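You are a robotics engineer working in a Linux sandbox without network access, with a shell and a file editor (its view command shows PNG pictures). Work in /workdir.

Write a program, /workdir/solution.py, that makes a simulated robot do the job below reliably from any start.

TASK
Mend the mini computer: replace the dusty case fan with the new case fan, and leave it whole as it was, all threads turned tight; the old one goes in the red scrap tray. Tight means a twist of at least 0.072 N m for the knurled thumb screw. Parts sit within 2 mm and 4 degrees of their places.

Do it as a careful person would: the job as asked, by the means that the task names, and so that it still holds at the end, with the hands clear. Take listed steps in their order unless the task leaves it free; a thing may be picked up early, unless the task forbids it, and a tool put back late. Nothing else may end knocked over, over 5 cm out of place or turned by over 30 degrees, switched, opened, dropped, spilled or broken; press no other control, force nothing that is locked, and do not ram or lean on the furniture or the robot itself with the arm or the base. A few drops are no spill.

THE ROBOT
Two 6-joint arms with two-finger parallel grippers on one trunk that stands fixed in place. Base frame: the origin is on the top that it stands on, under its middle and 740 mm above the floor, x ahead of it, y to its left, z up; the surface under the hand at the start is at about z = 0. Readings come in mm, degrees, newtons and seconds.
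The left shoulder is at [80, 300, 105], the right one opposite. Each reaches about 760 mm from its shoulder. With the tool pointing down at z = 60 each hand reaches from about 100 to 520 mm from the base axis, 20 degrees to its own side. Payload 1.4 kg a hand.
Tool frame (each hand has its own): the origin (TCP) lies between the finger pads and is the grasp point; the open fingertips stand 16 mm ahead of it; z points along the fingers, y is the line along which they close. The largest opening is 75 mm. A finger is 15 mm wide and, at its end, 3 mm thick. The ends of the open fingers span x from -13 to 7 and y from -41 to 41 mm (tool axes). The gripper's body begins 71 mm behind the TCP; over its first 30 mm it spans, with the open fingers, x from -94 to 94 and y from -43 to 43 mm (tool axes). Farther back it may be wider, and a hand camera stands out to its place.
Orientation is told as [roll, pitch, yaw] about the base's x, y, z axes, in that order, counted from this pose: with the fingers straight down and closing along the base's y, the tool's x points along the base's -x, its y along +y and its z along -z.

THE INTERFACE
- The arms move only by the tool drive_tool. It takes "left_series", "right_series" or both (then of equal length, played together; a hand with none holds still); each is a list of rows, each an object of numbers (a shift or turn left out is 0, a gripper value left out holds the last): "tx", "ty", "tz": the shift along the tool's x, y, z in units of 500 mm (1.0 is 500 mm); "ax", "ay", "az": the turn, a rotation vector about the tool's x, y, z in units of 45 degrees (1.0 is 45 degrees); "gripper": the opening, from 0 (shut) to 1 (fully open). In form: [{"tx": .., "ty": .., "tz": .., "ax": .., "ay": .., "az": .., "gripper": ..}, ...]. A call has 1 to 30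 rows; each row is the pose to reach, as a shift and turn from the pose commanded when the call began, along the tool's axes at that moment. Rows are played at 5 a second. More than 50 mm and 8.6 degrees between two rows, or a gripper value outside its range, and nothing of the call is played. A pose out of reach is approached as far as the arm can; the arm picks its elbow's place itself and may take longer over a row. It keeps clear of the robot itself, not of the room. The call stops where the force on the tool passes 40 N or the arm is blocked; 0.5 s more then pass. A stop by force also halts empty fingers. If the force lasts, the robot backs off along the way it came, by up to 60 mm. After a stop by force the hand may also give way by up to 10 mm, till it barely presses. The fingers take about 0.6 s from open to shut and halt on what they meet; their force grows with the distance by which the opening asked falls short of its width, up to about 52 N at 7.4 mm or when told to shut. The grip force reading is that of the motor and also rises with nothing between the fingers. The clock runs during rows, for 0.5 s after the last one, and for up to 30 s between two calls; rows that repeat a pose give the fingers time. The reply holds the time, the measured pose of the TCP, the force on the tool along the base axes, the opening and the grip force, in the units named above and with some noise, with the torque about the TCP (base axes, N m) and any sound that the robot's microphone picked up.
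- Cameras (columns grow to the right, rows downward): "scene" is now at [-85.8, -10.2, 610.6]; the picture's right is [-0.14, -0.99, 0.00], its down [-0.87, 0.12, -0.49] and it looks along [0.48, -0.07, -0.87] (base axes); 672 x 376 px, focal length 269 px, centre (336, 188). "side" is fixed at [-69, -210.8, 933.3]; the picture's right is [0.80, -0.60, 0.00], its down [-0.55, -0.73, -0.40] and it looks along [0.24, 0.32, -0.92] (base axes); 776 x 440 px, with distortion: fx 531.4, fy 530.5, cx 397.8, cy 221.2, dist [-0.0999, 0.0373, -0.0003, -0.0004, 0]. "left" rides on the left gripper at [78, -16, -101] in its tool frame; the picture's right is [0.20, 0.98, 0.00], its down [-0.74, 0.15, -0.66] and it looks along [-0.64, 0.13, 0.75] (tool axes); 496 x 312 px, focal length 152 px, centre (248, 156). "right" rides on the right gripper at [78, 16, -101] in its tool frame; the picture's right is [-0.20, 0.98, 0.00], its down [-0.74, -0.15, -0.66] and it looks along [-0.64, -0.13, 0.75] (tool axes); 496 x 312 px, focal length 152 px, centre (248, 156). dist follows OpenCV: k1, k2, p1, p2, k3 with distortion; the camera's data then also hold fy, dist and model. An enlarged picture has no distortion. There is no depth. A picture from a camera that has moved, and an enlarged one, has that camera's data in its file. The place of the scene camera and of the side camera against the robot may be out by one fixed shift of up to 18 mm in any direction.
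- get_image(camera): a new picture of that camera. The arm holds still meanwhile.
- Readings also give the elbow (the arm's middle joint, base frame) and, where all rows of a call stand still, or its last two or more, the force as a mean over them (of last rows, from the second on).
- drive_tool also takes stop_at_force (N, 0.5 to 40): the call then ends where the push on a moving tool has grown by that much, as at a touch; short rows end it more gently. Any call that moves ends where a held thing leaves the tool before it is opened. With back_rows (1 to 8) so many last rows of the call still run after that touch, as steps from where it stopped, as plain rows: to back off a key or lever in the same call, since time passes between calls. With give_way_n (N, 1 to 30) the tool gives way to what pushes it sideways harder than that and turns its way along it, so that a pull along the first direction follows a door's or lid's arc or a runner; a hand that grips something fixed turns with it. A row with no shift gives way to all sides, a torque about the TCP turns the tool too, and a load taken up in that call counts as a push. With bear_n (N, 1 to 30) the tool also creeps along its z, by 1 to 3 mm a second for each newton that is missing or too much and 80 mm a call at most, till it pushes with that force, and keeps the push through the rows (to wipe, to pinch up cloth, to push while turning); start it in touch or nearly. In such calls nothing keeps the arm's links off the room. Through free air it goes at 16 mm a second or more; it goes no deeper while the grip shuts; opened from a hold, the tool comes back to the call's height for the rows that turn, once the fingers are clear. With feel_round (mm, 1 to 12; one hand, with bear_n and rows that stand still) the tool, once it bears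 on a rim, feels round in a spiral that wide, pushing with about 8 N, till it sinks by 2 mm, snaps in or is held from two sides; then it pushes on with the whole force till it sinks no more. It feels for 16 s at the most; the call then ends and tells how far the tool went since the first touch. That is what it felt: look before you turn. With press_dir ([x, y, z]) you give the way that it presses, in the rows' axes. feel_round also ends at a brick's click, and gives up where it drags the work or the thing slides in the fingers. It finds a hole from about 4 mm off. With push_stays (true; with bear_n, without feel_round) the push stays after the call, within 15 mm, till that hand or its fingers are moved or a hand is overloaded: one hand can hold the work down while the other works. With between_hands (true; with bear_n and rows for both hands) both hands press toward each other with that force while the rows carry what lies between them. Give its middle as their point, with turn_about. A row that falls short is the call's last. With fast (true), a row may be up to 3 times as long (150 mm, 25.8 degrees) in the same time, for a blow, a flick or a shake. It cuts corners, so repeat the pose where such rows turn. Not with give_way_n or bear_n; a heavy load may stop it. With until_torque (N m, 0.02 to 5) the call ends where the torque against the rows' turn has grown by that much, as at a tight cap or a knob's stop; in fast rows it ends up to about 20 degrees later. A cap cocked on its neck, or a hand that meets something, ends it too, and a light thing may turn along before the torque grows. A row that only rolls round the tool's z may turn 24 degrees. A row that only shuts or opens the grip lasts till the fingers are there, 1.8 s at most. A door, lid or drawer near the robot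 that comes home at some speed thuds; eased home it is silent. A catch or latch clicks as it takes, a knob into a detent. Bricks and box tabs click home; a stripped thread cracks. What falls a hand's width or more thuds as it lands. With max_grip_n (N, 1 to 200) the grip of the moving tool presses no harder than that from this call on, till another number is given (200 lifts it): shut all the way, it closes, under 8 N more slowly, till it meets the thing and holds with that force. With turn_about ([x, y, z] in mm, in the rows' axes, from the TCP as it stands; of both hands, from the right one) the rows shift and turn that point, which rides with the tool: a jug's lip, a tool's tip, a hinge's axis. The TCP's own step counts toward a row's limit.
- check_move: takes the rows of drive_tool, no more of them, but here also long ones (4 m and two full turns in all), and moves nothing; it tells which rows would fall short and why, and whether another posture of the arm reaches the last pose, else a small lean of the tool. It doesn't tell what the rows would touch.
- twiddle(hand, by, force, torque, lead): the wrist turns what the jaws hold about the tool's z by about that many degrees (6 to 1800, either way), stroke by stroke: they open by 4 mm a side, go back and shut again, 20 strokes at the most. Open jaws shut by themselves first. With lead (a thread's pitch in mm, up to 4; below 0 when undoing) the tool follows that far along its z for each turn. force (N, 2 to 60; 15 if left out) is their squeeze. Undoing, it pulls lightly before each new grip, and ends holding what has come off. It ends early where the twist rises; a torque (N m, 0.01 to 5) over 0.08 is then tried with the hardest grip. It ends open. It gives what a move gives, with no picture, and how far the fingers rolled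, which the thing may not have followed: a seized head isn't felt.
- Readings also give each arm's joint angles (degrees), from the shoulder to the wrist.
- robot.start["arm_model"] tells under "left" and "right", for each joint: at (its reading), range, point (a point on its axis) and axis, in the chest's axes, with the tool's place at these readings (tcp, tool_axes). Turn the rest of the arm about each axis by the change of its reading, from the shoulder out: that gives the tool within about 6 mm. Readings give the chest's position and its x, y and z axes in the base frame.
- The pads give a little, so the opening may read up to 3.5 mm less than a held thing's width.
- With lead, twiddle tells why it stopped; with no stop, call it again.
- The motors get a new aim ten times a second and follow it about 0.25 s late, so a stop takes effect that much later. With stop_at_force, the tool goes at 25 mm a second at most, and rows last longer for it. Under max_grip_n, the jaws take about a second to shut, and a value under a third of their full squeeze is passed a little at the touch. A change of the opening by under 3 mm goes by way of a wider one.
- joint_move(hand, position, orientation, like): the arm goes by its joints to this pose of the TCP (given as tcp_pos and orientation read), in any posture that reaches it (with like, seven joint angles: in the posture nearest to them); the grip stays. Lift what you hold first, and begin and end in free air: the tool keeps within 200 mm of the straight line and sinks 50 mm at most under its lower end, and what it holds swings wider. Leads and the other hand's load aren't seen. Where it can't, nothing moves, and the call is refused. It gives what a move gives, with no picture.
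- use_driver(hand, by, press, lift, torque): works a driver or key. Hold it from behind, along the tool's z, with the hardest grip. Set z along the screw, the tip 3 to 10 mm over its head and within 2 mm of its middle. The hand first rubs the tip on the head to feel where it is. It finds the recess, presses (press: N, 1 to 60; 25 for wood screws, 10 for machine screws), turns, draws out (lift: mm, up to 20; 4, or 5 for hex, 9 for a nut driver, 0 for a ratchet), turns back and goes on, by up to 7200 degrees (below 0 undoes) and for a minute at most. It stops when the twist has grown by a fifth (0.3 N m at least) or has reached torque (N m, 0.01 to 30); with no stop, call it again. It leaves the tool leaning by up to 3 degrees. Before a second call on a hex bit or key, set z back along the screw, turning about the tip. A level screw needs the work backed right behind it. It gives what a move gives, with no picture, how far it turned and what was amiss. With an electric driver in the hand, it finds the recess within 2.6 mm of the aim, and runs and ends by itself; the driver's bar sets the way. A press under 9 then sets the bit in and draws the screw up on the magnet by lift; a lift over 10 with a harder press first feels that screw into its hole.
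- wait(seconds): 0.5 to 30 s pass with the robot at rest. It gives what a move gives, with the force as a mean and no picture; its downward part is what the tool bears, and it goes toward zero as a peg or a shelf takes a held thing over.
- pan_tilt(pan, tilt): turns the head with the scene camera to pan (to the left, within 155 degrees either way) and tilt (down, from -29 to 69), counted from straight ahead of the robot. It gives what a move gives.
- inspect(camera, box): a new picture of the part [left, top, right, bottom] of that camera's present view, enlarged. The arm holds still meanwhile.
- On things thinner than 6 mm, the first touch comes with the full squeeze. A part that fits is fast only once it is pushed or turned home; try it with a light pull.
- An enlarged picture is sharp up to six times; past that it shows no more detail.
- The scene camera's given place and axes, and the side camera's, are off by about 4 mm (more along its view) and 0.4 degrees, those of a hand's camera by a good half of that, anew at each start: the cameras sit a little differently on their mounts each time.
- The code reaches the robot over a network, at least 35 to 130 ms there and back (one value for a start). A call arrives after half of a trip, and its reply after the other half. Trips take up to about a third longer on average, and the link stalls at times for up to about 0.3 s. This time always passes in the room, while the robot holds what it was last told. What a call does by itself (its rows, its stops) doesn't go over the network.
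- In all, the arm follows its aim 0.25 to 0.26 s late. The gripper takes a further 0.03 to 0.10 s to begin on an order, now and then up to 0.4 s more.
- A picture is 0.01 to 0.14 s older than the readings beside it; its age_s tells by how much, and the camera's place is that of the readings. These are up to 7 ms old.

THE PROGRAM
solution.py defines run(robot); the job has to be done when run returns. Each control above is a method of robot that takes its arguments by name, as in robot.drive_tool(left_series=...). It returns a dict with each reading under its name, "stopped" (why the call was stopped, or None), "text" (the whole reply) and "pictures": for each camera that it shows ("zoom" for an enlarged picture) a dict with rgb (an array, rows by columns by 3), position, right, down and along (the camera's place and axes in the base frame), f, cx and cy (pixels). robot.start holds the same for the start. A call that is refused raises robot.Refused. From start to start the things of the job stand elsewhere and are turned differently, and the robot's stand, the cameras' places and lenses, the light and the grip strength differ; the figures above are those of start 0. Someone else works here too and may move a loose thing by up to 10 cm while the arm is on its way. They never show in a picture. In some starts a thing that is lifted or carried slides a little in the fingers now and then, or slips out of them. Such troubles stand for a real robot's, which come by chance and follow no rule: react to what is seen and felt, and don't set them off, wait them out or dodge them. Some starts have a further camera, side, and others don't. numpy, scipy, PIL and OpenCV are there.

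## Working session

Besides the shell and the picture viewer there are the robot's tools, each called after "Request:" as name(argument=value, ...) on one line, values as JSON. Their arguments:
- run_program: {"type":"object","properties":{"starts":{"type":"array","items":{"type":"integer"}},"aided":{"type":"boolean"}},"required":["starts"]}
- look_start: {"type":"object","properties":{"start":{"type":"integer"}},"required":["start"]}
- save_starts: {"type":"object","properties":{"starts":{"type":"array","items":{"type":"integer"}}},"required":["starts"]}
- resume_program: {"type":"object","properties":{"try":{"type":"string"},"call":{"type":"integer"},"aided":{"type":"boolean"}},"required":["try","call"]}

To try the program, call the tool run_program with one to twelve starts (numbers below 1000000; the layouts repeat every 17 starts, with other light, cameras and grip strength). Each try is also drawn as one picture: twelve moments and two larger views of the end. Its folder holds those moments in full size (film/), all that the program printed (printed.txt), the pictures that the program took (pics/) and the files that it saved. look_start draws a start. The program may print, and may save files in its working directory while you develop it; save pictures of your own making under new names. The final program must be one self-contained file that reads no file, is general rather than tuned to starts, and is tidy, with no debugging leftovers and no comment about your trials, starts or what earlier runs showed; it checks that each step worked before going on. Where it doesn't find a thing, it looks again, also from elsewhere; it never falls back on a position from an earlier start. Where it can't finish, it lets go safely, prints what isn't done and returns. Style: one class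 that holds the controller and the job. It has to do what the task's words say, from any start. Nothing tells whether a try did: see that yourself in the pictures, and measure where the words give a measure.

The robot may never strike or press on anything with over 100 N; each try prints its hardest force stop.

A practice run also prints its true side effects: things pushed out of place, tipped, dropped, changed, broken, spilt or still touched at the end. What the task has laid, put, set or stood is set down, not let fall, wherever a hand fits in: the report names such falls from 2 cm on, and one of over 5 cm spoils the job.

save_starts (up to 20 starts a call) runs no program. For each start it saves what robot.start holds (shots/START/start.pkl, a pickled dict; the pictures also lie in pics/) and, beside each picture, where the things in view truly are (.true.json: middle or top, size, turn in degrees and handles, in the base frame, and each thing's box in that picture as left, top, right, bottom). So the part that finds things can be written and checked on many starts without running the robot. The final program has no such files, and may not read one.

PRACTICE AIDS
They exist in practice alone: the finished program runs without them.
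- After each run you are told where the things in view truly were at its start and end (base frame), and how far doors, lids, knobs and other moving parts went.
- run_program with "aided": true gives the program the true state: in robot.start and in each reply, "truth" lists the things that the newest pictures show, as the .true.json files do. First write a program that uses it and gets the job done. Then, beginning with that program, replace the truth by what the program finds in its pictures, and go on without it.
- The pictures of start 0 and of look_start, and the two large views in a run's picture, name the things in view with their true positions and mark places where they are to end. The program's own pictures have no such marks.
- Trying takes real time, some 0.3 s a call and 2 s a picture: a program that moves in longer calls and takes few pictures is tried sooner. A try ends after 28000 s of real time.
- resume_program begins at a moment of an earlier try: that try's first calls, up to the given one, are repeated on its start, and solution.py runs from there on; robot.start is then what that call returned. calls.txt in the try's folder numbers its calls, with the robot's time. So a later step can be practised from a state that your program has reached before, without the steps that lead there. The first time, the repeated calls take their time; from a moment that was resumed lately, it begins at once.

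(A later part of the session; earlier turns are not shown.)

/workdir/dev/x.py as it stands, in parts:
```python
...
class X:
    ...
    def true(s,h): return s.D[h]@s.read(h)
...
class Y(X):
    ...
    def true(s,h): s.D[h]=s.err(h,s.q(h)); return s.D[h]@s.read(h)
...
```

Request:
run_program(starts=[66,75,65,58], aided=true)

```text
start 66: the program ran to its end; ended at 1348 s after 918 calls; force stops 0; side effects: none; picture: runs/044_start66/film.png
truly, at the start (base frame, mm): new case fan middle [166.0, 122.0, 5.0], turned -142.0 degrees; mini computer lid middle [215.0, -20.0, 63.0], turned -90.0 degrees; knurled thumb screw middle [156.0, -79.0, 63.0], turned -90.0 degrees; scrap top [165.0, -176.0, 4.0], turned 91.0 degrees; green cross screwdriver middle [331.0, 335.0, 70.0], turned -90.0 degrees; screwdriver foot middle [330.0, 335.0, 20.0], turned -90.0 degrees; netbook blower middle [238.0, 330.0, 4.0], turned -90.0 degrees; red scrap tray middle [165.0, -176.0, 15.0], turned 91.0 degrees; flat netbook battery middle [240.0, 442.0, 17.0], turned 0.0 degrees; leaflet middle [427.0, -64.0, 133.0], turned -88.0 degrees; screw rail middle [150.0, 315.0, 9.0], turned -90.0 degrees; mini computer middle [215.0, -20.0, 29.0], turned -90.0 degrees; leaflet middle [489.0, 650.0, 133.0], turned -90.0 degrees; blue netbook middle [235.0, 650.0, 13.0], turned -90.0 degrees; nickel contact plate middle [117.0, -640.0, 15.0], turned -90.0 degrees; black pack lid middle [295.0, -710.0, 14.0], turned -90.0 degrees
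truly, at the end (base frame, mm): new case fan middle [192.0, -9.0, 25.0], turned 90.0 degrees; mini computer lid middle [214.0, -21.0, 63.0], turned -90.0 degrees; knurled thumb screw middle [156.0, -80.0, 63.0], turned 34.0 degrees; dusty case fan middle [164.0, -174.0, 9.0], turned -90.0 degrees; scrap top [165.0, -176.0, 4.0], turned 90.0 degrees; nickel contact plate middle [117.0, -640.0, 15.0], turned -90.0 degrees; nickel contact plate middle [117.0, -680.0, 15.0], turned -90.0 degrees; nickel contact plate middle [117.0, -720.0, 15.0], turned -90.0 degrees; slotted parts block middle [132.0, -700.0, 7.0], turned -90.0 degrees; green guard board middle [172.0, -700.0, 15.0], turned -90.0 degrees; blue netbook middle [235.0, 650.0, 13.0], turned -90.0 degrees; black pack lid middle [295.0, -710.0, 14.0], turned -90.0 degrees; flat netbook battery middle [240.0, 442.0, 17.0], turned 0.0 degrees; screw rail middle [150.0, 315.0, 9.0], turned -90.0 degrees; netbook blower middle [238.0, 330.0, 4.0], turned -90.0 degrees; green cross screwdriver middle [331.0, 335.0, 70.0], turned -90.0 degrees
Trouble: the left arm did not arrive: out of reach.
The thumb screw bears 0.21 N m.
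Done.

start 75: the program ran to its end; ended at 1475 s after 932 calls; force stops 0; side effects: none; picture: runs/044_start75/film.png
truly, at the start (base frame, mm): new case fan middle [24.0, 137.0, 5.0], turned 52.0 degrees; mini computer lid middle [265.0, 130.0, 63.0], turned -90.0 degrees; knurled thumb screw middle [206.0, 71.0, 63.0], turned -90.0 degrees; scrap top [240.0, -70.0, 4.0], turned -90.0 degrees; green cross screwdriver middle [381.0, 485.0, 70.0], turned -90.0 degrees; leaflet middle [471.0, -30.0, 133.0], turned -85.0 degrees; screwdriver foot middle [380.0, 485.0, 20.0], turned -90.0 degrees; mini computer middle [265.0, 130.0, 29.0], turned -90.0 degrees; netbook blower middle [288.0, 480.0, 4.0], turned -90.0 degrees; red scrap tray middle [240.0, -70.0, 15.0], turned -90.0 degrees; screw rail middle [200.0, 465.0, 9.0], turned -90.0 degrees; flat netbook battery middle [290.0, 592.0, 17.0], turned 0.0 degrees; battery rest middle [290.0, 585.0, 6.0], turned 0.0 degrees; black pack lid middle [345.0, -560.0, 14.0], turned -90.0 degrees; nickel contact plate middle [167.0, -490.0, 15.0], turned -90.0 degrees; green guard board middle [222.0, -550.0, 15.0], turned -90.0 degrees
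truly, at the end (base frame, mm): new case fan middle [242.0, 141.0, 25.0], turned -90.0 degrees; mini computer lid middle [264.0, 130.0, 63.0], turned -89.0 degrees; knurled thumb screw middle [206.0, 70.0, 63.0], turned 23.0 degrees; dusty case fan middle [240.0, -71.0, 9.0], turned -90.0 degrees; scrap top [240.0, -70.0, 4.0], turned -90.0 degrees; nickel contact plate middle [167.0, -570.0, 15.0], turned -90.0 degrees; nickel contact plate middle [167.0, -530.0, 15.0], turned -90.0 degrees; slotted parts block middle [182.0, -550.0, 7.0], turned -90.0 degrees; nickel contact plate middle [167.0, -490.0, 15.0], turned -90.0 degrees; screw rail middle [200.0, 465.0, 9.0], turned -90.0 degrees; flat netbook battery middle [290.0, 592.0, 17.0], turned 0.0 degrees; green guard board middle [222.0, -550.0, 15.0], turned -90.0 degrees; battery rest middle [290.0, 585.0, 6.0], turned 0.0 degrees; netbook blower middle [288.0, 480.0, 4.0], turned -90.0 degrees; blue netbook middle [285.0, 800.0, 13.0], turned -90.0 degrees; green cross screwdriver middle [381.0, 485.0, 70.0], turned -90.0 degrees
Trouble: the left arm did not arrive: out of reach.
Trouble: the left arm did not arrive: it fell short.
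Trouble: the left arm did not arrive: out of reach.
Trouble: the left arm did not arrive: it fell short.
The thumb screw bears 0.20 N m.
Done.

start 65: the program crashed; ended at 811 s after 518 calls; force stops 1, the hardest at 43 N; side effects: none; picture: runs/044_start65/film.png
truly, at the start (base frame, mm): new case fan middle [143.0, 201.0, 5.0], turned 112.0 degrees; mini computer lid middle [215.0, -20.0, 63.0], turned -90.0 degrees; knurled thumb screw middle [156.0, -79.0, 63.0], turned -90.0 degrees; scrap top [190.0, -220.0, 4.0], turned -90.0 degrees; green cross screwdriver middle [331.0, 335.0, 70.0], turned -90.0 degrees; screwdriver foot middle [330.0, 335.0, 20.0], turned -90.0 degrees; red scrap tray middle [190.0, -220.0, 15.0], turned -90.0 degrees; netbook blower middle [238.0, 330.0, 4.0], turned -90.0 degrees; flat netbook battery middle [240.0, 442.0, 17.0], turned 0.0 degrees; leaflet middle [410.0, -73.0, 133.0], turned -89.0 degrees; screw rail middle [150.0, 315.0, 9.0], turned -90.0 degrees; mini computer middle [215.0, -20.0, 29.0], turned -90.0 degrees; leaflet middle [489.0, 650.0, 133.0], turned -90.0 degrees; blue netbook middle [235.0, 650.0, 13.0], turned -90.0 degrees; nickel contact plate middle [117.0, -640.0, 15.0], turned -90.0 degrees; black pack lid middle [295.0, -710.0, 14.0], turned -90.0 degrees
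truly, at the end (base frame, mm): new case fan middle [106.0, 23.0, 5.0], turned 95.0 degrees; orange air duct middle [92.0, 117.0, 5.0], turned -92.0 degrees; blue drive bridge middle [223.0, 143.0, 7.0], turned -92.0 degrees; mini computer lid middle [263.0, -417.0, 11.0], turned -92.0 degrees; knurled thumb screw middle [200.0, -475.0, 13.0], turned 89.0 degrees; dusty case fan middle [190.0, -220.0, 9.0], turned -90.0 degrees; scrap top [190.0, -220.0, 4.0], turned -90.0 degrees; mini computer middle [215.0, -20.0, 29.0], turned -90.0 degrees; blue netbook middle [235.0, 650.0, 13.0], turned -90.0 degrees; silver cross screw middle [150.0, 273.0, 18.0], turned -90.0 degrees; red scrap tray middle [190.0, -220.0, 15.0], turned -90.0 degrees; silver cross screw middle [150.0, 301.0, 18.0], turned -90.0 degrees; flat netbook battery middle [240.0, 442.0, 17.0], turned 0.0 degrees; battery rest middle [240.0, 435.0, 6.0], turned 0.0 degrees; leaflet middle [410.0, -73.0, 133.0], turned -89.0 degrees; screw rail middle [150.0, 315.0, 9.0], turned -90.0 degrees
Trouble: the right arm did not arrive: stopped in row 21 (right hand): the force on the tool passed its limit at 43 N (the readings are from after the stop) (hand on the robot's body); the commanded pose is now the measured one.
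Trouble: the right arm did not arrive: out of reach.
Trouble: the right arm did not arrive: out of reach.
Trouble: the right arm did not arrive: out of reach.
Trouble: the right arm did not arrive: out of reach.
Trouble: the right arm did not arrive: out of reach.
Trouble: the right arm did not arrive: out of reach.
Trouble: the right arm did not arrive: out of reach.
Trouble: the right arm did not arrive: out of reach.
Trouble: the right arm did not arrive: out of reach.
Trouble: the right arm did not arrive: out of reach.
Trouble: the right arm did not arrive: out of reach.
Trouble: the right arm did not arrive: out of reach.
Trouble: the right arm did not arrive: out of reach.
Trouble: the right arm did not arrive: out of reach.
Trouble: the right arm did not arrive: out of reach.
Traceback (most recent call last):
  File "solution.py", line 1433, in run
    try: job.run()
         ~~~~~~~^^
  File "solution.py", line 1331, in run
    self.give_up()
    ~~~~~~~~~~~~^^
  File "solution.py", line 1304, in give_up
    self.let_go(arm)
    ~~~~~~~~~~~^^^^^
  File "solution.py", line 1397, in f
    try: r = g(s, *a, **k)
             ~^^^^^^^^^^^^
  File "solution.py", line 975, in let_go
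    self.glide(arm, at_height(self.tool(arm), min(self.tool(arm)[2, 3] + 50, HOVER)))
    ~~~~~~~~~~^^^^^^^^^^^^^^^^^^^^^^^^^^^^^^^^^^^^^^^^^^^^^^^^^^^^^^^^^^^^^^^^^^^^^^^
  File "solution.py", line 1397, in f
    try: r = g(s, *a, **k)
             ~^^^^^^^^^^^^
  File "solution.py", line 618, in glide
    self.fly(arm, straight(self.tool(arm), goal, 12))
    ~~~~~~~~^^^^^^^^^^^^^^^^^^^^^^^^^^^^^^^^^^^^^^^^^
  File "solution.py", line 615, in fly
    raise RuntimeError(f"the {arm.side} arm did not arrive: {stopped or 'it fell short'}")
RuntimeError: the right arm did not arrive: out of reach

start 58: the program ran to its end; ended at 1583 s after 1400 calls; force stops 1, the hardest at 48 N; side effects: none; picture: runs/044_start58/film.png
truly, at the start (base frame, mm): new case fan middle [24.0, 137.0, 5.0], turned 52.0 degrees; mini computer lid middle [265.0, 130.0, 63.0], turned -90.0 degrees; knurled thumb screw middle [206.0, 71.0, 63.0], turned -90.0 degrees; scrap top [240.0, -70.0, 4.0], turned -90.0 degrees; green cross screwdriver middle [381.0, 485.0, 70.0], turned -90.0 degrees; leaflet middle [471.0, -30.0, 133.0], turned -85.0 degrees; screwdriver foot middle [380.0, 485.0, 20.0], turned -90.0 degrees; mini computer middle [265.0, 130.0, 29.0], turned -90.0 degrees; netbook blower middle [288.0, 480.0, 4.0], turned -90.0 degrees; red scrap tray middle [240.0, -70.0, 15.0], turned -90.0 degrees; screw rail middle [200.0, 465.0, 9.0], turned -90.0 degrees; flat netbook battery middle [290.0, 592.0, 17.0], turned 0.0 degrees; battery rest middle [290.0, 585.0, 6.0], turned 0.0 degrees; black pack lid middle [345.0, -560.0, 14.0], turned -90.0 degrees; nickel contact plate middle [167.0, -490.0, 15.0], turned -90.0 degrees; green guard board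 middle [222.0, -550.0, 15.0], turned -90.0 degrees
truly, at the end (base frame, mm): new case fan middle [242.0, 142.0, 25.0], turned -90.0 degrees; mini computer lid middle [264.0, 130.0, 63.0], turned -90.0 degrees; knurled thumb screw middle [206.0, 71.0, 63.0], turned 27.0 degrees; dusty case fan middle [241.0, -74.0, 9.0], turned -90.0 degrees; scrap top [240.0, -70.0, 4.0], turned -90.0 degrees; nickel contact plate middle [167.0, -570.0, 15.0], turned -90.0 degrees; nickel contact plate middle [167.0, -530.0, 15.0], turned -90.0 degrees; slotted parts block middle [182.0, -550.0, 7.0], turned -90.0 degrees; nickel contact plate middle [167.0, -490.0, 15.0], turned -90.0 degrees; screw rail middle [200.0, 465.0, 9.0], turned -90.0 degrees; green guard board middle [222.0, -550.0, 15.0], turned -90.0 degrees; flat netbook battery middle [290.0, 592.0, 17.0], turned 0.0 degrees; battery rest middle [290.0, 585.0, 6.0], turned 0.0 degrees; netbook blower middle [288.0, 480.0, 4.0], turned -90.0 degrees; blue netbook middle [285.0, 800.0, 13.0], turned -90.0 degrees; green cross screwdriver middle [381.0, 485.0, 70.0], turned -90.0 degrees
Trouble: the left arm did not arrive: out of reach.
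Trouble: the left arm did not arrive: it fell short.
Trouble: the left arm did not arrive: out of reach.
Trouble: the left arm did not arrive: it fell short.
Trouble: the left arm did not arrive: stopped in row 8 (left hand): the force on the tool passed its limit at 48 N (the readings are from after the stop); the commanded pose is now the measured one.
The thumb screw bears 0.21 N m.
Done.
```

```bash
cd /workdir && for s in 65 66 75 58; do echo "=== $s"; W=330 ./L 044_start$s/ | grep -E "STEP|plan ->|RAISED|!!|BIGMISS" | awk '!/BIGMISS/ || $1<8 || 1' | head -60 | cut -c1-330 | grep -v "BIGMISS" | head -34; done
```

```text
=== 65
 0 0 STEP 0 find the things
 60 152 STEP 1 undo the thumb screw
 165 455 STEP 2 take off the lid
 187 455 plan -> [right,(0.0,0.0,28.0 y-0.0 t0.0),(280.0,-408.0,0.0 y-0.0 t0.0)]
 216 513 STEP 3 take out the drive bridge
 241 525 plan -> [left,(0.0,0.0,22.5 y-90.0 t0.0),(216.0,152.0,0.0 y-0.0 t0.0)]
 267 576 STEP 4 take out the air duct
 316 590 plan -> [left,(0.0,0.0,19.5 y-0.0 t0.0),(88.0,120.0,0.0 y-0.0 t0.0)]
 344 646 STEP 5 put the dusty fan in the scrap tray
 392 660 plan -> [right,(0.0,0.0,19.5 y-0.0 t0.0),(200.0,-211.8,4.0 y1.7 t0.0)]
 418 713 . r 4 {'stop_at_force': 22} [192.0,-225.7,24.2] F [-1.1,0.1,4.2] Tz 0.0 o 49.2 !! stopped in row 4 (right hand): the force on the tool changed by as much as was asked; the commanded pose now lies on the row's line,as far along as the tool got
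 422 718 STEP 6 fit the new fan
 452 731 plan -> [left,(4.4,0.0,18.7 y-0.0 t20.0),(197.0,-1.6,20.1 y2.1 t0.2)]
 463 731 plan -> [right,(-0.0,-4.4,18.7 y90.0 t20.0),(88.0,-88.0,0.0 y-90.0 t0.0)]
 484 778 . r 30 [115.3,4.3,160.1] F [5.4,-3.0,4.4] Tz -0.05 o 49.0 !! right hand out of reach,approached as far as the arm can: row 20 (row 20: the arm would meet the robot's body; short by 11.0 mm and 1.0 degrees) stops so far: 1,the hardest at 43 N stopped in row 21 (right hand): the force on the tool passed its limit at 43 N 
 484 778 RAISED build_in RuntimeError("the right arm did not arrive: stopped in row 21 (right hand): the force on the tool passed its limit at 43 N (the readings are from after the stop) (hand on the robot's body); the commanded pose is now the measured one")
 485 779 . r 2 {'max_grip_n': 25} [115.3,4.4,160.0] F [7.1,-3.2,3.3] Tz 0.07 o 49.0 !! stops so far: 1,the hardest at 43 N
 486 780 . r 9 [116.9,8.9,136.7] F [4.2,4.1,4.0] Tz -0.28 o 49.0 !! right hand out of reach,approached as far as the arm can: row 2 (row 2: the arm would meet the robot's body; short by 21.0 mm and 0.0 degrees) stops so far: 1,the hardest at 43 N
 487 781 . r 2 {'max_grip_n': 25} [116.8,9.0,136.7] F [4.3,3.5,3.8] Tz -0.3 o 49.0 !! stops so far: 1,the hardest at 43 N
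 488 782 . r 8 [116.8,9.1,136.7] F [4.5,4.6,2.5] Tz -0.29 o 49.0 !! right hand out of reach,approached as far as the arm can: row 1 (row 1: the arm would meet the robot's body; short by 23.0 mm and 0.0 degrees) stops so far: 1,the hardest at 43 N
 489 783 . r 2 {'max_grip_n': 25} [116.8,9.2,136.7] F [3.9,4.2,4.5] Tz -0.29 o 49.0 !! stops so far: 1,the hardest at 43 N
 490 784 . r 8 [116.8,9.2,136.6] F [3.9,2.9,2.4] Tz -0.31 o 49.0 !! right hand out of reach,approached as far as the arm can: row 1 (row 1: the arm would meet the robot's body; short by 22.0 mm and 0.0 degrees) stops so far: 1,the hardest at 43 N
 491 785 . r 2 {'max_grip_n': 25} [116.8,9.2,136.6] F [4.3,3.1,2.6] Tz -0.27 o 49.0 !! stops so far: 1,the hardest at 43 N
 492 786 . r 8 [116.8,9.3,136.6] F [4.8,2.7,3.7] Tz -0.27 o 49.0 !! right hand out of reach,approached as far as the arm can: row 1 (row 1: the arm would meet the robot's body; short by 21.0 mm and 0.0 degrees) stops so far: 1,the hardest at 43 N
 493 787 . r 2 {'max_grip_n': 25} [116.8,9.3,136.6] F [3.8,3.3,2.0] Tz -0.28 o 49.0 !! stops so far: 1,the hardest at 43 N
 494 787 . r 8 [116.7,9.3,136.6] F [4.4,3.0,3.2] Tz -0.26 o 49.0 !! right hand out of reach,approached as far as the arm can: row 1 (row 1: the arm would meet the robot's body; short by 22.0 mm and 0.0 degrees) stops so far: 1,the hardest at 43 N
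 495 788 . r 2 {'max_grip_n': 25} [116.7,9.4,136.6] F [4.2,2.5,3.1] Tz -0.28 o 49.0 !! stops so far: 1,the hardest at 43 N
 496 789 . r 8 [116.7,9.4,136.5] F [3.1,3.2,3.6] Tz -0.27 o 49.0 !! right hand out of reach,approached as far as the arm can: row 1 (row 1: the arm would meet the robot's body; short by 23.0 mm and 0.0 degrees) stops so far: 1,the hardest at 43 N
 497 790 . r 2 {'max_grip_n': 25} [116.7,9.4,136.5] F [4.8,2.9,2.5] Tz -0.29 o 49.0 !! stops so far: 1,the hardest at 43 N
 498 791 . r 8 [116.7,9.4,136.5] F [3.9,1.9,3.1] Tz -0.3 o 49.0 !! right hand out of reach,approached as far as the arm can: row 1 (row 1: the arm would meet the robot's body; short by 22.0 mm and 0.0 degrees) stops so far: 1,the hardest at 43 N
 498 791 STEP 7 fit the air duct
 499 792 . r 2 {'max_grip_n': 25} [116.4,9.4,136.6] F [3.8,2.3,2.0] Tz -0.31 o 49.0 !! stops so far: 1,the hardest at 43 N
 500 793 . r 8 [116.4,9.4,136.6] F [3.5,3.2,2.7] Tz -0.3 o 49.0 !! right hand out of reach,approached as far as the arm can: row 1 (row 1: the arm would meet the robot's body; short by 22.0 mm and 0.0 degrees) stops so far: 1,the hardest at 43 N
 501 794 . r 2 {'max_grip_n': 25} [116.4,9.4,136.6] F [4.0,2.5,2.8] Tz -0.31 o 49.0 !! stops so far: 1,the hardest at 43 N
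=== 66
 0 0 STEP 0 find the things
 53 134 STEP 1 undo the thumb screw
 162 437 STEP 2 take off the lid
 183 437 plan -> [right,(0.0,0.0,28.0 y-0.0 t0.0),(264.0,-408.0,0.0 y-0.0 t0.0)]
 210 488 STEP 3 take out the drive bridge
 234 498 plan -> [left,(0.0,0.0,22.5 y-90.0 t0.0),(248.0,152.0,0.0 y-0.0 t0.0)]
 264 550 STEP 4 take out the air duct
 326 564 plan -> [left,(0.0,0.0,19.5 y-0.0 t0.0),(40.0,120.0,0.0 y180.0 t0.0)]
 340 603 . l 30 [60.0,101.5,88.7] F [15.8,-7.5,2.2] Tz 0.08 o 53.5 !! left hand out of reach,approached as far as the arm can: row 26 (row 26: the arm would meet the robot's body; short by 8.0 mm and 10.0 degrees) the left forearm leant on something,up to 22 N
 340 603 RAISED set_aside RuntimeError('the left arm did not arrive: out of reach')
 341 604 . l 2 {'max_grip_n': 25} [60.1,101.6,88.9] F [15.2,-5.5,1.1] Tz 0.1 o 53.5 !! the left forearm leant on something,up to 22 N
 342 606 . l 7 [60.0,101.3,88.6] F [14.7,-5.7,2.9] Tz 0.09 o 53.5 !! the left forearm leant on something,up to 19 N
 358 606 plan -> [left,(1.2,0.1,17.9 y0.5 t0.2),(56.0,104.0,0.0 y-0.0 t0.0)]
 359 614 . l 30 [59.8,115.1,64.7] F [0.6,-3.7,1.7] Tz -0.05 o 53.5 !! the left forearm leant on something,up to 20 N
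 403 643 plan -> [left,(0.0,0.0,19.5 y-0.0 t0.0),(56.0,104.0,0.0 y-0.0 t0.0)]
 431 690 STEP 5 put the dusty fan in the scrap tray
 478 705 plan -> [right,(0.0,0.0,19.5 y-0.0 t0.0),(162.8,-179.6,4.0 y-0.5 t0.0)]
 508 758 STEP 6 fit the new fan
 551 771 plan -> [right,(0.0,0.0,19.5 y180.0 t0.0),(193.8,-13.4,20.3 y179.4 t0.2)]
 592 830 STEP 7 fit the air duct
 613 845 plan -> [left,(0.0,0.0,19.5 y-0.0 t0.0),(224.2,-13.6,30.1 y-0.6 t0.2)]
 649 890 STEP 8 fit the drive bridge
 674 905 plan -> [left,(0.0,0.0,22.5 y-90.0 t0.0),(203.6,-25.1,42.7 y-0.6 t0.2)]
 718 956 STEP 9 fit the lid
 736 969 plan -> [right,(0.0,0.0,28.0 y-0.0 t0.0),(216.1,-26.0,52.2 y-0.7 t0.2)]
 809 1050 STEP 10 tighten the thumb screw
 889 1314 . r 26 {'until_torque': 0.12} [150.3,-77.6,85.4] F [0.0,4.2,1.6] Tz -0.16 o 15.5 !! stopped in row 5 (right hand): the torque grew by the amount asked; the commanded pose is now the measured one
 915 1346 STEP 11 look the work over
=== 75
 0 0 STEP 0 find the things
 48 131 STEP 1 undo the thumb screw
 155 428 STEP 2 take off the lid
 174 428 plan -> [left,(0.0,0.0,28.0 y-0.0 t0.0),(296.0,344.0,0.0 y-0.0 t0.0)]
 202 479 STEP 3 take out the drive bridge
 228 492 plan -> [left,(0.0,0.0,22.5 y-90.0 t0.0),(120.0,120.0,0.0 y-0.0 t0.0)]
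 253 541 STEP 4 take out the air duct
 283 555 plan -> [left,(0.0,0.0,19.5 y-0.0 t0.0),(440.0,360.0,0.0 y90.0 t0.0)]
 313 611 STEP 5 put the dusty fan in the scrap tray
 356 624 plan -> [left,(0.0,0.0,19.5 y-0.0 t0.0),(227.8,-62.0,4.0 y2.1 t0.0)]
 387 680 STEP 6 fit the new fan
 418 696 plan -> [left,(4.4,-0.0,18.7 y180.0 t20.0),(226.5,148.6,20.6 y-177.4 t0.2)]
 421 696 plan -> [left,(4.4,-0.0,18.7 y180.0 t20.0),(56.0,120.0,0.0 y-0.0 t0.0)]
 427 726 . l 10 [1.2,108.6,51.2] F [-0.4,-0.8,1.9] Tz 0.34 o 61.2 !! left hand out of reach,approached as far as the arm can: row 6 (row 6: joint 6 at its end (1 is at the shoulder); short by 12.0 mm and 1.0 degrees)
 427 726 RAISED glide RuntimeError('the left arm did not arrive: out of reach')
 432 750 RAISED survey RuntimeError('the left arm did not arrive: it fell short')
 458 750 plan -> [left,(4.4,-0.0,18.7 y180.0 t20.0),(226.5,148.6,20.6 y-177.4 t0.2)]
 461 750 plan -> [left,(4.4,-0.0,18.7 y180.0 t20.0),(56.0,120.0,0.0 y-0.0 t0.0)]
 467 779 . l 10 [-1.1,108.4,61.3] F [-2.1,0.8,1.4] Tz 0.31 o 60.8 !! left hand out of reach,approached as far as the arm can: row 5 (row 5: joint 6 at its end (1 is at the shoulder); short by 12.0 mm and 1.0 degrees)
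 467 779 RAISED glide RuntimeError('the left arm did not arrive: out of reach')
 472 803 RAISED survey RuntimeError('the left arm did not arrive: it fell short')
 496 803 plan -> [left,(-4.4,0.0,18.7 y-0.0 t20.0),(226.5,148.6,20.5 y2.6 t0.2)]
 503 803 plan -> [left,(-4.4,0.0,18.7 y-0.0 t20.0),(24.0,136.0,0.0 y-0.0 t0.0)]
 560 867 plan -> [left,(0.0,0.0,19.5 y180.0 t0.0),(226.5,148.6,20.5 y-177.4 t0.2)]
 600 932 STEP 7 fit the air duct
 621 946 plan -> [left,(0.0,0.0,19.5 y-0.0 t0.0),(256.8,150.1,30.3 y2.6 t0.1)]
 674 1009 STEP 8 fit the drive bridge
 698 1022 plan -> [left,(0.0,0.0,22.5 y-90.0 t0.0),(237.1,137.4,42.8 y2.6 t0.1)]
 733 1074 STEP 9 fit the lid
 751 1085 plan -> [left,(0.0,0.0,28.0 y-0.0 t0.0),(249.1,137.9,52.3 y2.6 t0.1)]
 820 1162 STEP 10 tighten the thumb screw
 902 1439 . l 26 {'until_torque': 0.12} [197.7,49.3,87.2] F [3.4,-3.8,4.1] Tz -0.2 o 15.6 !! stopped in row 8 (left hand): the torque grew by the amount asked; the commanded pose is now the measured one
 929 1473 STEP 11 look the work over
=== 58
 0 0 STEP 0 find the things
 64 162 STEP 1 undo the thumb screw
 172 454 STEP 2 take off the lid
 191 454 plan -> [left,(0.0,0.0,28.0 y-0.0 t0.0),(296.0,344.0,0.0 y-0.0 t0.0)]
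 217 501 STEP 3 take out the drive bridge
 243 513 plan -> [left,(0.0,0.0,22.5 y-90.0 t0.0),(120.0,120.0,0.0 y-0.0 t0.0)]
 268 559 STEP 4 take out the air duct
 298 573 plan -> [left,(0.0,0.0,19.5 y-0.0 t0.0),(440.0,344.0,0.0 y90.0 t0.0)]
 327 624 STEP 5 put the dusty fan in the scrap tray
 370 637 plan -> [left,(0.0,0.0,19.5 y-0.0 t0.0),(227.3,-62.8,4.0 y1.9 t0.0)]
 403 692 STEP 6 fit the new fan
 434 708 plan -> [left,(-0.0,-4.4,18.7 y90.0 t20.0),(225.9,147.9,20.6 y-87.7 t0.2)]
 437 708 plan -> [left,(-0.0,-4.4,18.7 y90.0 t20.0),(56.0,120.0,0.0 y90.0 t0.0)]
 443 736 . l 11 [2.5,107.4,59.8] F [-1.5,0.0,2.3] Tz 0.34 o 61.3 !! left hand out of reach,approached as far as the arm can: row 6 (row 6: joint 6 at its end (1 is at the shoulder); short by 11.0 mm and 1.0 degrees)
 443 736 RAISED glide RuntimeError('the left arm did not arrive: out of reach')
 448 759 RAISED survey RuntimeError('the left arm did not arrive: it fell short')
 472 759 plan -> [left,(0.0,4.4,18.7 y-90.0 t20.0),(225.9,148.0,20.5 y92.3 t0.2)]
 480 759 plan -> [left,(-0.0,-4.4,18.7 y90.0 t20.0),(56.0,120.0,0.0 y90.0 t0.0)]
 486 784 . l 10 [-0.9,112.9,98.2] F [-2.0,0.4,2.4] Tz 0.29 o 61.0 !! left hand out of reach,approached as far as the arm can: row 2 (row 2: joint 6 at its end (1 is at the shoulder); short by 13.0 mm and 1.0 degrees)
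 486 784 RAISED glide RuntimeError('the left arm did not arrive: out of reach')
 491 807 RAISED survey RuntimeError('the left arm did not arrive: it fell short')
 515 807 plan -> [left,(0.0,4.4,18.7 y-90.0 t20.0),(225.9,148.0,20.5 y92.3 t0.2)]
 521 807 plan -> [left,(0.0,4.4,18.7 y-90.0 t20.0),(24.0,136.0,0.0 y90.0 t0.0)]
 584 873 plan -> [left,(4.4,-0.0,18.7 y180.0 t20.0),(225.9,148.0,20.5 y-177.7 t0.2)]
 762 873 plan -> [left,(4.4,-0.0,18.7 y180.0 t20.0),(-24.0,120.0,0.0 y90.0 t0.0)]
 767 912 . l 10 [-5.0,119.3,59.5] F [0.7,-3.6,8.3] Tz -0.23 o 61.2 !! stops so far: 1,the hardest at 48 N stopped in row 8 (left hand): the force on the tool passed its limit at 48 N (the readings are from after the stop); the commanded pose is now the measured one
 767 912 RAISED glide RuntimeError('the left arm did not arrive: stopped in row 8 (left hand): the force on the tool passed its limit at 48 N (the readings are from after the stop); the commanded pose is now the measured one')
 768 914 . l 2 [-5.4,119.2,60.5] F [0.7,-7.7,10.1] Tz -0.29 o 67.2 !! stops so far: 1,the hardest at 48 N
 769 916 . l 9 [-2.2,122.7,116.0] F [0.6,2.7,-2.3] Tz -0.04 o 67.2 !! stops so far: 1,the hardest at 48 N
 770 923 . l 30 [303.6,368.9,196.2] F [-3.7,-1.0,-3.1] Tz 0.05 o 67.2 !! stops so far: 1,the hardest at 48 N
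 771 928 . l 24 [55.8,653.5,193.3] F [0.6,2.3,2.8] Tz 0.07 o 67.2 !! stops so far: 1,the hardest at 48 N
 800 928 plan -> [left,(0.0,4.4,18.7 y-90.0 t20.0),(225.9,148.0,20.4 y92.3 t0.2)]
 981 928 plan -> [left,(0.0,4.4,18.7 y90.0 t20.0),(24.0,136.0,0.0 y90.0 t0.0)]
 982 955 . l 2 [55.6,653.4,193.0] F [0.0,-0.7,-0.2] Tz 0.04 o 60.8 !! stops so far: 1,the hardest at 48 N
```

View /workdir/runs/044_start65/film.png

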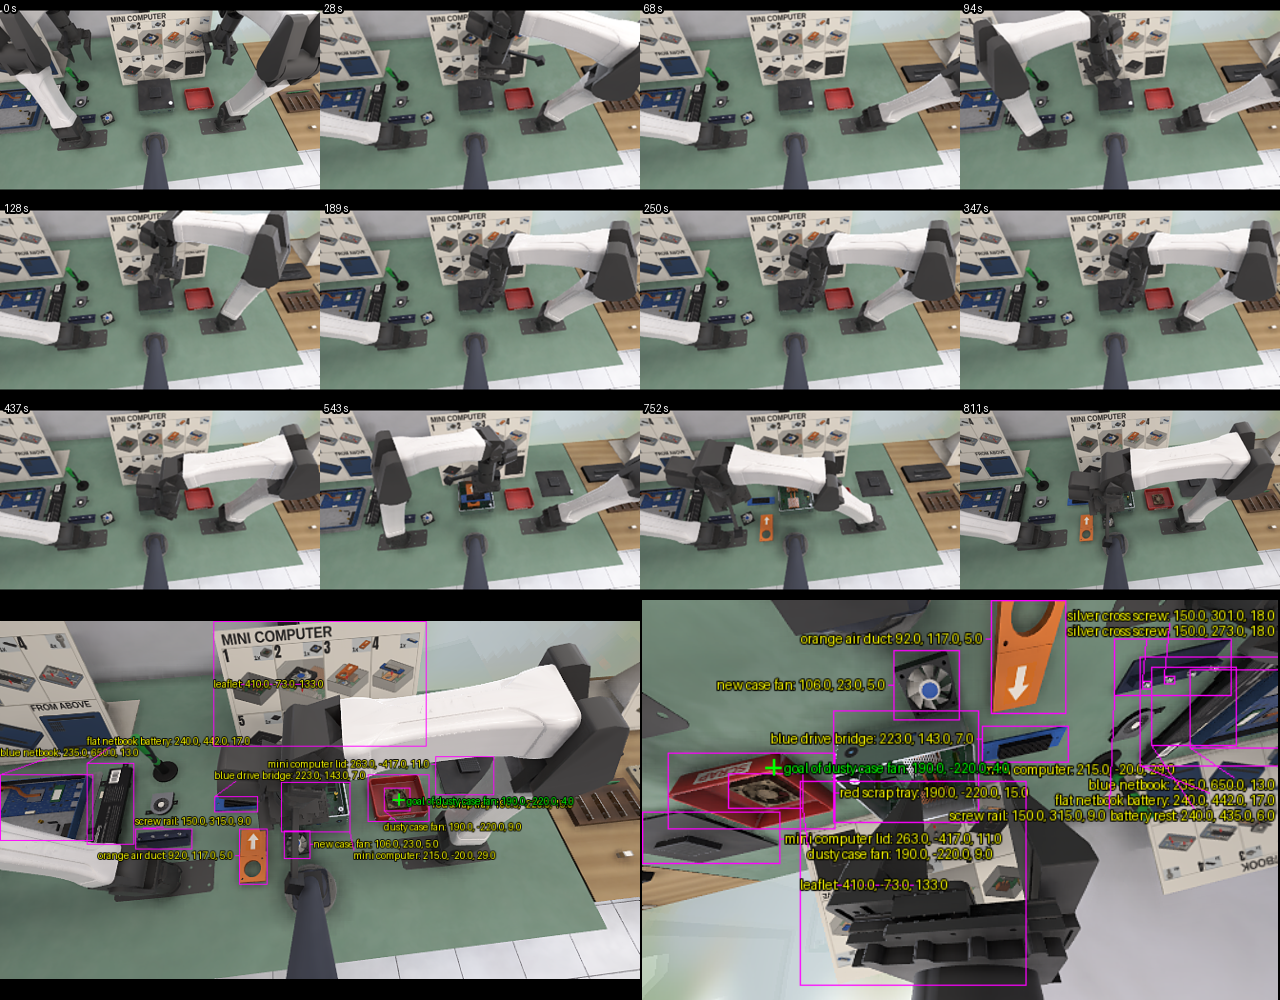

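```bash
cd /workdir && for d in runs/03[4-9]_* runs/04[0-4]_*; do [ -f $d/log.txt ] || continue; s=${d##*start}; echo -n "${d#runs/} L$((s%17)): "; ./L ${d#runs/}/ | awk '/STEP 6/{f=1} /STEP 7/{f=0} f&&/plan ->/{printf "%s ", $0}' | sed -E 's/ [0-9]+ [0-9]+ plan -> //g; s/\([-0-9.,]+ (y[-0-9]+)\.[0-9] (t[0-9]+)\.0\),/\1 \2 /g' | cut -c1-170; echo; done | grep -E "t20|t35|L7:|L14:|L15:"; grep -h -o "the arm would meet[^;]*" -r runs/04*/log.txt | sort | uniq -c; python - <<'E'
import pickle,numpy as np
np.set_printoptions(precision=1,suppress=True,linewidth=200)
s=pickle.load(open('shots/0/start.pkl','rb'))
for k,v in s['arm_model']['left'].items(): print(k,v)
E
```

```text
034_start24 L7: [left,y90 t0 (226.0,147.9,20.6 y-176.6 t0.2)] 
034_start26 L9: [right,y90 t0 (233.0,34.5,20.6 y-91.2 t0.2)] [left,y-90 t20 (233.0,34.5,20.5 y88.8 t0.1)] 
034_start31 L14: [left,y90 t0 (195.9,-2.8,20.1 y-88.2 t0.1)] 
034_start32 L15: [right,y180 t0 (193.1,-12.8,20.3 y179.5 t0.2)] 
036_start35 L1: [left,y-90 t0 (231.3,40.4,20.4 y89.6 t0.2)] 
036_start39 L5: [left,y-90 t0 (252.6,-54.7,19.9 y90.6 t0.3)] [right,y-0 t35 (252.7,-54.7,19.9 y0.6 t0.3)] [right,(-7.5,0.2,16.2 y-0.5 t37.6),(296.0,88.0,0.0 y90.0 t0.0)] [left,y180 t0 (2
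036_start41 L7: 
036_start43 L9: [left,y-90 t20 (232.6,36.9,20.5 y89.3 t0.1)] 
036_start48 L14: [left,y90 t0 (196.3,-2.9,20.1 y-88.3 t0.1)] [left,y-0 t0 (196.2,-2.9,20.1 y1.7 t0.1)] 
036_start49 L15: 
041_start100 L15: [left,y-0 t0 (194.6,-13.0,20.1 y-0.7 t0.2)] 
041_start111 L9: [left,y90 t20 (231.6,35.9,20.3 y-91.0 t0.2)] [left,y-90 t20 (360.0,296.0,0.0 y-0.0 t0.0)] [left,y90 t20 (231.6,35.9,20.3 y-91.0 t0.1)] [left,y90 t20 (120.0,-56.0,0.0 y-90
041_start116 L14: [left,y-0 t0 (195.6,-2.3,20.2 y1.7 t0.1)] 
041_start117 L15: [right,y90 t0 (193.9,-12.9,20.1 y-90.5 t0.2)] 
042_start100 L15: 
042_start116 L14: 
042_start117 L15: 
042_start24 L7: 
042_start31 L14: 
043_start62 L11: [right,y180 t20 (245.9,38.6,20.6 y179.1 t0.1)] [right,y180 t0 (136.0,40.0,0.0 y-90.0 t0.0)] [left,y-90 t0 (245.9,38.5,20.5 y89.1 t0.1)] 
043_start65 L14: [left,y-90 t20 (196.6,-1.2,20.1 y92.2 t0.2)] [left,y-0 t0 (72.0,-120.0,0.0 y-0.0 t0.0)] [right,y-0 t0 (196.6,-1.2,20.1 y2.2 t0.1)] 
043_start66 L15: 
043_start68 L0: [left,y-0 t20 (240.0,39.7,20.5 y-0.6 t0.1)] [left,y-90 t0 (120.0,-24.0,0.0 y-0.0 t0.0)] [left,y-90 t0 (240.0,39.7,20.4 y89.4 t0.1)] 
043_start73 L5: [left,y-0 t20 (253.2,-54.3,19.7 y0.7 t0.4)] [right,y180 t20 (136.0,8.0,0.0 y-90.0 t0.0)] [right,y-90 t0 (253.2,-54.2,19.7 y90.7 t0.3)] 
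043_start75 L7: [left,y180 t20 (226.9,148.5,20.4 y-177.2 t0.2)] [left,y180 t20 (24.0,136.0,0.0 y-0.0 t0.0)] [left,y180 t20 (227.0,148.6,20.3 y-177.2 t0.1)] [left,y180 t20 (24.0,136.0,0.0
044_start58 L7: [left,y90 t20 (225.9,147.9,20.6 y-87.7 t0.2)] [left,y90 t20 (56.0,120.0,0.0 y90.0 t0.0)] [left,y-90 t20 (225.9,148.0,20.5 y92.3 t0.2)] [left,y90 t20 (56.0,120.0,0.0 y90.0
044_start65 L14: [left,y-0 t20 (197.0,-1.6,20.1 y2.1 t0.2)] [right,y90 t20 (88.0,-88.0,0.0 y-90.0 t0.0)] 
044_start66 L15: [right,y180 t0 (193.8,-13.4,20.3 y179.4 t0.2)] 
044_start75 L7: [left,y180 t20 (226.5,148.6,20.6 y-177.4 t0.2)] [left,y180 t20 (56.0,120.0,0.0 y-0.0 t0.0)] [left,y180 t20 (226.5,148.6,20.6 y-177.4 t0.2)] [left,y180 t20 (56.0,120.0,0.0
      1 the arm would meet the other arm
    903 the arm would meet the robot's body
at [0.34, 4.04, 0.0, 97.98, 77.51, 89.57, 0.71]
range [[-148.0, 173.0], [-88.0, 118.0], [0.0, 0.0], [2.0, 175.0], [-88.0, 88.0], [2.0, 178.0], [-118.0, 118.0]]
point [[60.0, 300.0, -40.9], [80.0, 299.9, 0.0], [80.0, 299.9, 0.0], [98.6, 299.7, 263.4], [350.7, 298.3, 271.1], [390.8, 298.0, 197.4], [351.6, 298.0, 161.8]]
axis [[0.0, 0.0, -1.0], [0.0059, 1.0, 0.0], [0.0, 0.0, 0.0], [0.0059, 1.0, 0.0], [0.0059, 1.0, 0.0], [1.0, -0.0059, 0.0084], [-0.0083, 0.0075, 0.9999]]
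slides [False, False, False, False, False, False, False]
tcp [308.7, 296.7, 30.4]
tool_axes [[-0.9999, -0.0065, -0.0083], [-0.0065, 1.0, -0.0076], [0.0083, -0.0075, -0.9999]]
```

```bash
cd /workdir && for s in 75 58 66; do ./L 044_start$s/ | grep BIGMISS | head -14| cut -c1-200; echo; done; ls shots | tr '\n' ' '; python - <<'E'
import json,glob
for n in range(17):
    fs=glob.glob(f'/workdir/shots/{n}/pics/*scene*.true.json')+glob.glob(f'/workdir/shots/{n}/*scene*.true.json')
    if not fs: continue
    t=json.load(open(fs[0])); t=t if isinstance(t,list) else t.get('things',t)
    print(n,'; '.join(f"{x['name'][:8]} {[int(c) for c in x['centre'][:2]]} {x['yaw']:.0f}" for x in t if 'centre' in x and x['name'] in ('new case fan','mini computer','red scrap tray','leaflet')))
E
```

```text
 1 3 BIGMISS [9.38 -0.04 0.19 0.03 -1.82 -0.06] joints [0.02 0.44 -0.68 -1.58 0.03 -0.04] [0.2 19.58 66.71 83.42 89.6 0.71]
 3 8 BIGMISS [-2.28 -1.32 1.04 -0.26 0.52 0.06] joints [0.16 0.04 -0.25 0.6 -0.41 0.25] [20.16 -1.37 91.35 85.6 89.6 0.26]
 6 17 BIGMISS [-9.47 6.78 8.65 1.58 1.96 -0.3] joints [-0.56 0.72 -3.05 0.65 1.74 -1.14] [-92.56 18.14 66.67 85.65 91.74 -1.13]
 7 20 BIGMISS [0.92 -1.18 -0.52 -0.04 -0.14 -0.14] joints [-0.19 -0.02 0.15 -0.26 0.06 -0.06] [11.78 18.99 67.78 84.74 89.41 11.7]
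 26 58 BIGMISS [2.38 -8.8 17.24 -2.14 -0.2 0.93] joints [0.02 0.38 -4.53 2.61 -1.5 0.97] [40.18 0.65 98.65 79.15 88.51 0.98]
 38 100 BIGMISS [-3.43 0.3 1.99 0.42 0.28 0.34] joints [0.36 -0.49 0.19 0.02 -0.42 0.01] [67.32 22.41 76.03 81.29 89.58 0.01]
 153 428 BIGMISS [-3.78 1.09 -0.52 -0.26 0.44 0.23] joints [-0.4 0.53 -0.61 0.34 0.4 -0.25] [-89.14 20.96 62.98 85.34 91.29 -0.81]
 425 724 BIGMISS [2.34 3.09 -2.29 0.81 -0.54 2.03] joints [-0.06 -0.18 0.6 -0.1 0.21 2.07] [104.53 -17.83 121.73 79.43 73.18 -114.64]
 427 726 BIGMISS [-1.1 4.24 11.28 1.25 -0.47 2.19] joints [0.9 -0.74 -2.2 3.33 0.01 3.24] [104.38 -15.6 133.69 64.63 73.18 -114.54]
 432 750 BIGMISS [26.22 -6.16 -13.11 -1.64 0.95 -2.9] joints [4.69 -0.47 3.8 -1.6 1.15 1.62] [-84.25 20.13 67.5 83.4 92.05 0.76]
 465 777 BIGMISS [1.7 3.99 -4.17 0.83 -0.33 1.97] joints [0.02 -0.38 1.16 -0.51 0.02 2.09] [104.61 -18.39 122.51 78.77 72.97 -114.62]
 467 779 BIGMISS [-2.7 3.91 21.47 1.36 -0.35 1.76] joints [1.2 -1.04 -4.36 5.9 -0.12 3.09] [104.61 -15.99 131.62 67.1 72.97 -114.62]
 472 803 BIGMISS [26.91 -5.56 -10.61 -1.48 0.25 -3.22] joints [4.48 -0.34 3.01 -1.16 0.38 1.22] [-84.46 20.26 66.71 83.84 91.29 0.35]
 506 821 BIGMISS [4.35 2.26 -3.62 0.37 -0.09 0.09] joints [-1.03 -0.69 1.17 -0.44 -0.24 -0.96] [115.87 -25.46 126.58 68.64 110.16 75.27]

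 1 3 BIGMISS [7.14 -0.02 -0.31 0.03 -1.53 -0.06] joints [0.02 0.15 -0.15 -1.52 0.03 -0.05] [0.2 19.29 67.24 83.48 89.6 0.7]
 3 8 BIGMISS [-0.58 -1.52 3.04 -0.44 0.03 0.25] joints [0.05 0.05 -0.77 0.6 -0.4 0.34] [20.05 -1.36 90.83 85.6 89.6 0.34]
 6 17 BIGMISS [-6.97 5.88 7.66 1.48 1.76 0.07] joints [-0.27 0.52 -2.54 0.48 1.65 -0.46] [-92.28 17.94 67.19 85.48 91.65 -0.46]
 7 19 BIGMISS [0.68 -0.85 -0.32 0.07 -0.15 -0.09] joints [-0.18 -0.08 0.18 -0.26 -0.05 -0.09] [11.79 18.94 67.81 84.74 89.3 11.68]
 42 91 BIGMISS [-1.19 -9.95 13.62 -1.95 -0.03 0.66] joints [0.8 0.11 -3.38 2.02 -1.49 1.48] [38.89 -2.31 102.45 78.59 88.51 1.48]
 441 733 BIGMISS [2.14 3.57 -0.92 0.86 -0.41 2.76] joints [-0.07 -0.39 0.44 0.03 0.03 2.83] [103.68 -17.57 121.13 80.03 72.28 -114.8]
 443 736 BIGMISS [-0.21 2.99 19.46 1.43 -0.36 2.77] joints [0.45 -0.86 -4.01 5.37 -0.14 3.36] [103.68 -15.63 131.71 66.97 72.93 -114.8]
 448 759 BIGMISS [26.61 -6.38 -11.81 -1.66 0.01 -2.96] joints [4.32 -0.51 3.54 -1.34 0.17 1.36] [-84.94 19.92 67.22 83.66 90.97 0.26]
 484 783 BIGMISS [1.8 5.05 -4.05 1.14 -0.42 2.67] joints [0.09 -0.43 1.17 -0.41 -0.03 2.9] [103.9 -17.89 122.02 79.41 72.27 -114.67]
 486 784 BIGMISS [-3.08 8.58 58.1 2.04 0.11 2.16] joints [1.12 -2.71 -11.58 15.23 -0.75 3.4] [104.29 -17.59 124.3 76.63 72.29 -114.67]
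 491 807 BIGMISS [24.3 -8.48 -10.12 -1.45 0.29 -2.6] joints [4.11 -1.18 4.05 -1.38 0.48 1.44] [-85.16 19.25 67.74 83.62 91.28 0.35]
 524 824 BIGMISS [-0.94 4.19 -4.08 0.73 -0.15 -0.18] joints [0.68 -0.06 0.85 0.12 -0.11 0.56] [116.83 -24.51 125.85 69.4 109.61 76.1]
 526 827 BIGMISS [-0.14 3.38 -4.52 0.5 -0.05 -0.12] joints [0.34 0.04 0.94 -0.41 -0.13 0.27] [116.53 -23.11 141.82 49.74 111.39 75.6]
 767 912 BIGMISS [-18.39 5.56 11.81 2.4 6.41 2.] joints [0.13 0.08 -2.84 3.52 -5.2 4.91] [106.23 -33.25 144.11 43.51 90.17 16.54]

 1 2 BIGMISS [-0.17 0. -2.01 0.04 0.29 -0.06] joints [0.02 0.12 0.33 -0.15 0.03 -0.05] [0.2 19.31 67.66 84.85 89.6 0.8]
 3 7 BIGMISS [0.65 0.32 0.64 -0.19 -0.27 0.08] joints [-0.18 -0.14 -0.05 -0.13 -0.09 -0.09] [19.82 -1.56 91.57 84.87 89.91 -0.09]
 5 12 BIGMISS [-0.74 1.41 0.01 0.42 0.23 -0.12] joints [-0. 0.07 -0.03 0.43 0.07 -0.13] [51.33 -3.17 93.54 85.43 90.6 -33.84]
 30 63 BIGMISS [-2.91 -1.3 3.39 -0.6 0.14 -0.16] joints [0.35 -0.43 -0.27 0.22 -0.38 0.19] [64.9 20.09 78.87 80.55 89.63 0.18]
 57 146 BIGMISS [-2.36 -2.23 -2.94 -0.76 -0.46 0.09] joints [0.72 -0.3 0.79 -0.13 0.81 0.62] [56.44 -6.48 114.72 71.45 88.82 80.14]
 186 454 BIGMISS [-1.3 -0.69 -4.7 -0.38 -0.03 0.07] joints [0.24 0.04 1. -0.76 0.25 0.17] [54.49 15.26 91.98 72.52 88.19 54.61]
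 237 516 BIGMISS [3.8 1.36 2.92 -0.38 0.29 0.57] joints [-0.81 -0.1 -0.59 0.45 -0.41 -0.25] [66.88 28.7 71.22 80.92 89.46 -28.54]
 340 603 BIGMISS [17.77 -13.08 -0.08 -0.53 0.13 25.52] joints [-8.05 5.66 -4.25 -1.8 -0.18 17.47] [101.13 -11.05 122.95 68.51 90.43 -58.19]
 360 615 BIGMISS [-2.01 6.64 1.07 0.95 0.14 -1.73] joints [0.36 -0.44 0.15 1.24 0.11 -1.37] [77.55 -13.87 130.63 65.21 90.49 70.98]
 435 705 BIGMISS [-3.81 -0.89 -1.68 -0.57 0.26 0.42] joints [-0.52 0.29 0.05 0.21 0.28 -0.14] [-93.31 16.63 70.14 85.21 90.74 -6.25]
 555 790 BIGMISS [1.28 -5.02 -1.74 -0.61 0.07 -0.31] joints [-0.27 -0.88 1.97 -0.48 0.04 0.04] [79.76 42.71 49.95 84.52 88.58 -47.68]
 738 982 BIGMISS [-0.72 -1.59 -4.09 -0.43 -0.16 -0.06] joints [0.12 -0.11 1.03 -0.68 0.38 0.18] [54.36 15.29 91.83 72.87 88.22 54.67]
 913 1346 BIGMISS [5.02 1.24 -0.28 0.32 0.38 0.65] joints [1.04 -0.01 0.08 0.23 0.44 0.32] [-90.58 17.68 68.73 85.23 88.36 0.33]

0 1 10 100 101 102 103 104 105 106 107 108 109 11 110 111 112 113 114 115 116 117 118 119 12 13 14 15 16 2 3 4 5 6 7 8 9 0 new case [181, 214] 88; red scra [240, -170] -90; leaflet [476, 68] -91; mini com [265, 30] -90
1 new case [159, 159] -38; leaflet [480, 88] -95; red scra [240, -170] -90; mini com [265, 30] -90
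2 new case [231, 199] -116; leaflet [477, 61] -93; red scra [238, -120] -1; mini com [265, 30] -90
3 new case [208, 189] 86; red scra [240, -170] -90; leaflet [485, 26] -94; mini com [265, 30] -90
4 new case [72, 106] -40; red scra [240, -170] -90; leaflet [465, -29] -91; mini com [265, 30] -90
5 new case [129, 14] 44; red scra [240, -270] -90; leaflet [469, -98] -88; mini com [265, -70] -90; leaflet [539, 600] -90
6 new case [233, 140] -137; red scra [240, -220] -90; leaflet [464, -39] -89; mini com [265, -20] -90
7 new case [24, 137] 52; leaflet [471, -31] -85; mini com [265, 130] -90; red scra [240, -70] -90
8 new case [111, 14] 134; mini com [265, 80] -90; red scra [240, -120] -90
9 new case [204, 158] -32; red scra [240, -170] -90; leaflet [466, -4] -86; mini com [265, 30] -90
10 new case [224, 220] -164; red scra [240, -170] -90; leaflet [475, 15] -93; mini com [265, 30] -90
11 new case [137, 56] 31; red scra [240, -170] -90; leaflet [487, 67] -90; mini com [265, 30] -90
12 new case [215, 208] 128; red scra [240, -170] -90; leaflet [488, -17] -90; mini com [265, 30] -90
13 new case [108, 90] -23; red scra [240, -270] -90; mini com [265, -70] -90; leaflet [467, -61] -91; leaflet [539, 600] -90
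14 new case [143, 201] 112; red scra [190, -220] -90; leaflet [410, -73] -89; mini com [215, -20] -90; leaflet [489, 650] -90
15 new case [166, 122] -142; red scra [165, -176] 91; leaflet [427, -64] -88; mini com [215, -20] -90; leaflet [489, 650] -90
16 new case [271, 202] -161; red scra [240, -170] -90; leaflet [486, -15] -93; mini com [265, 30] -90
```

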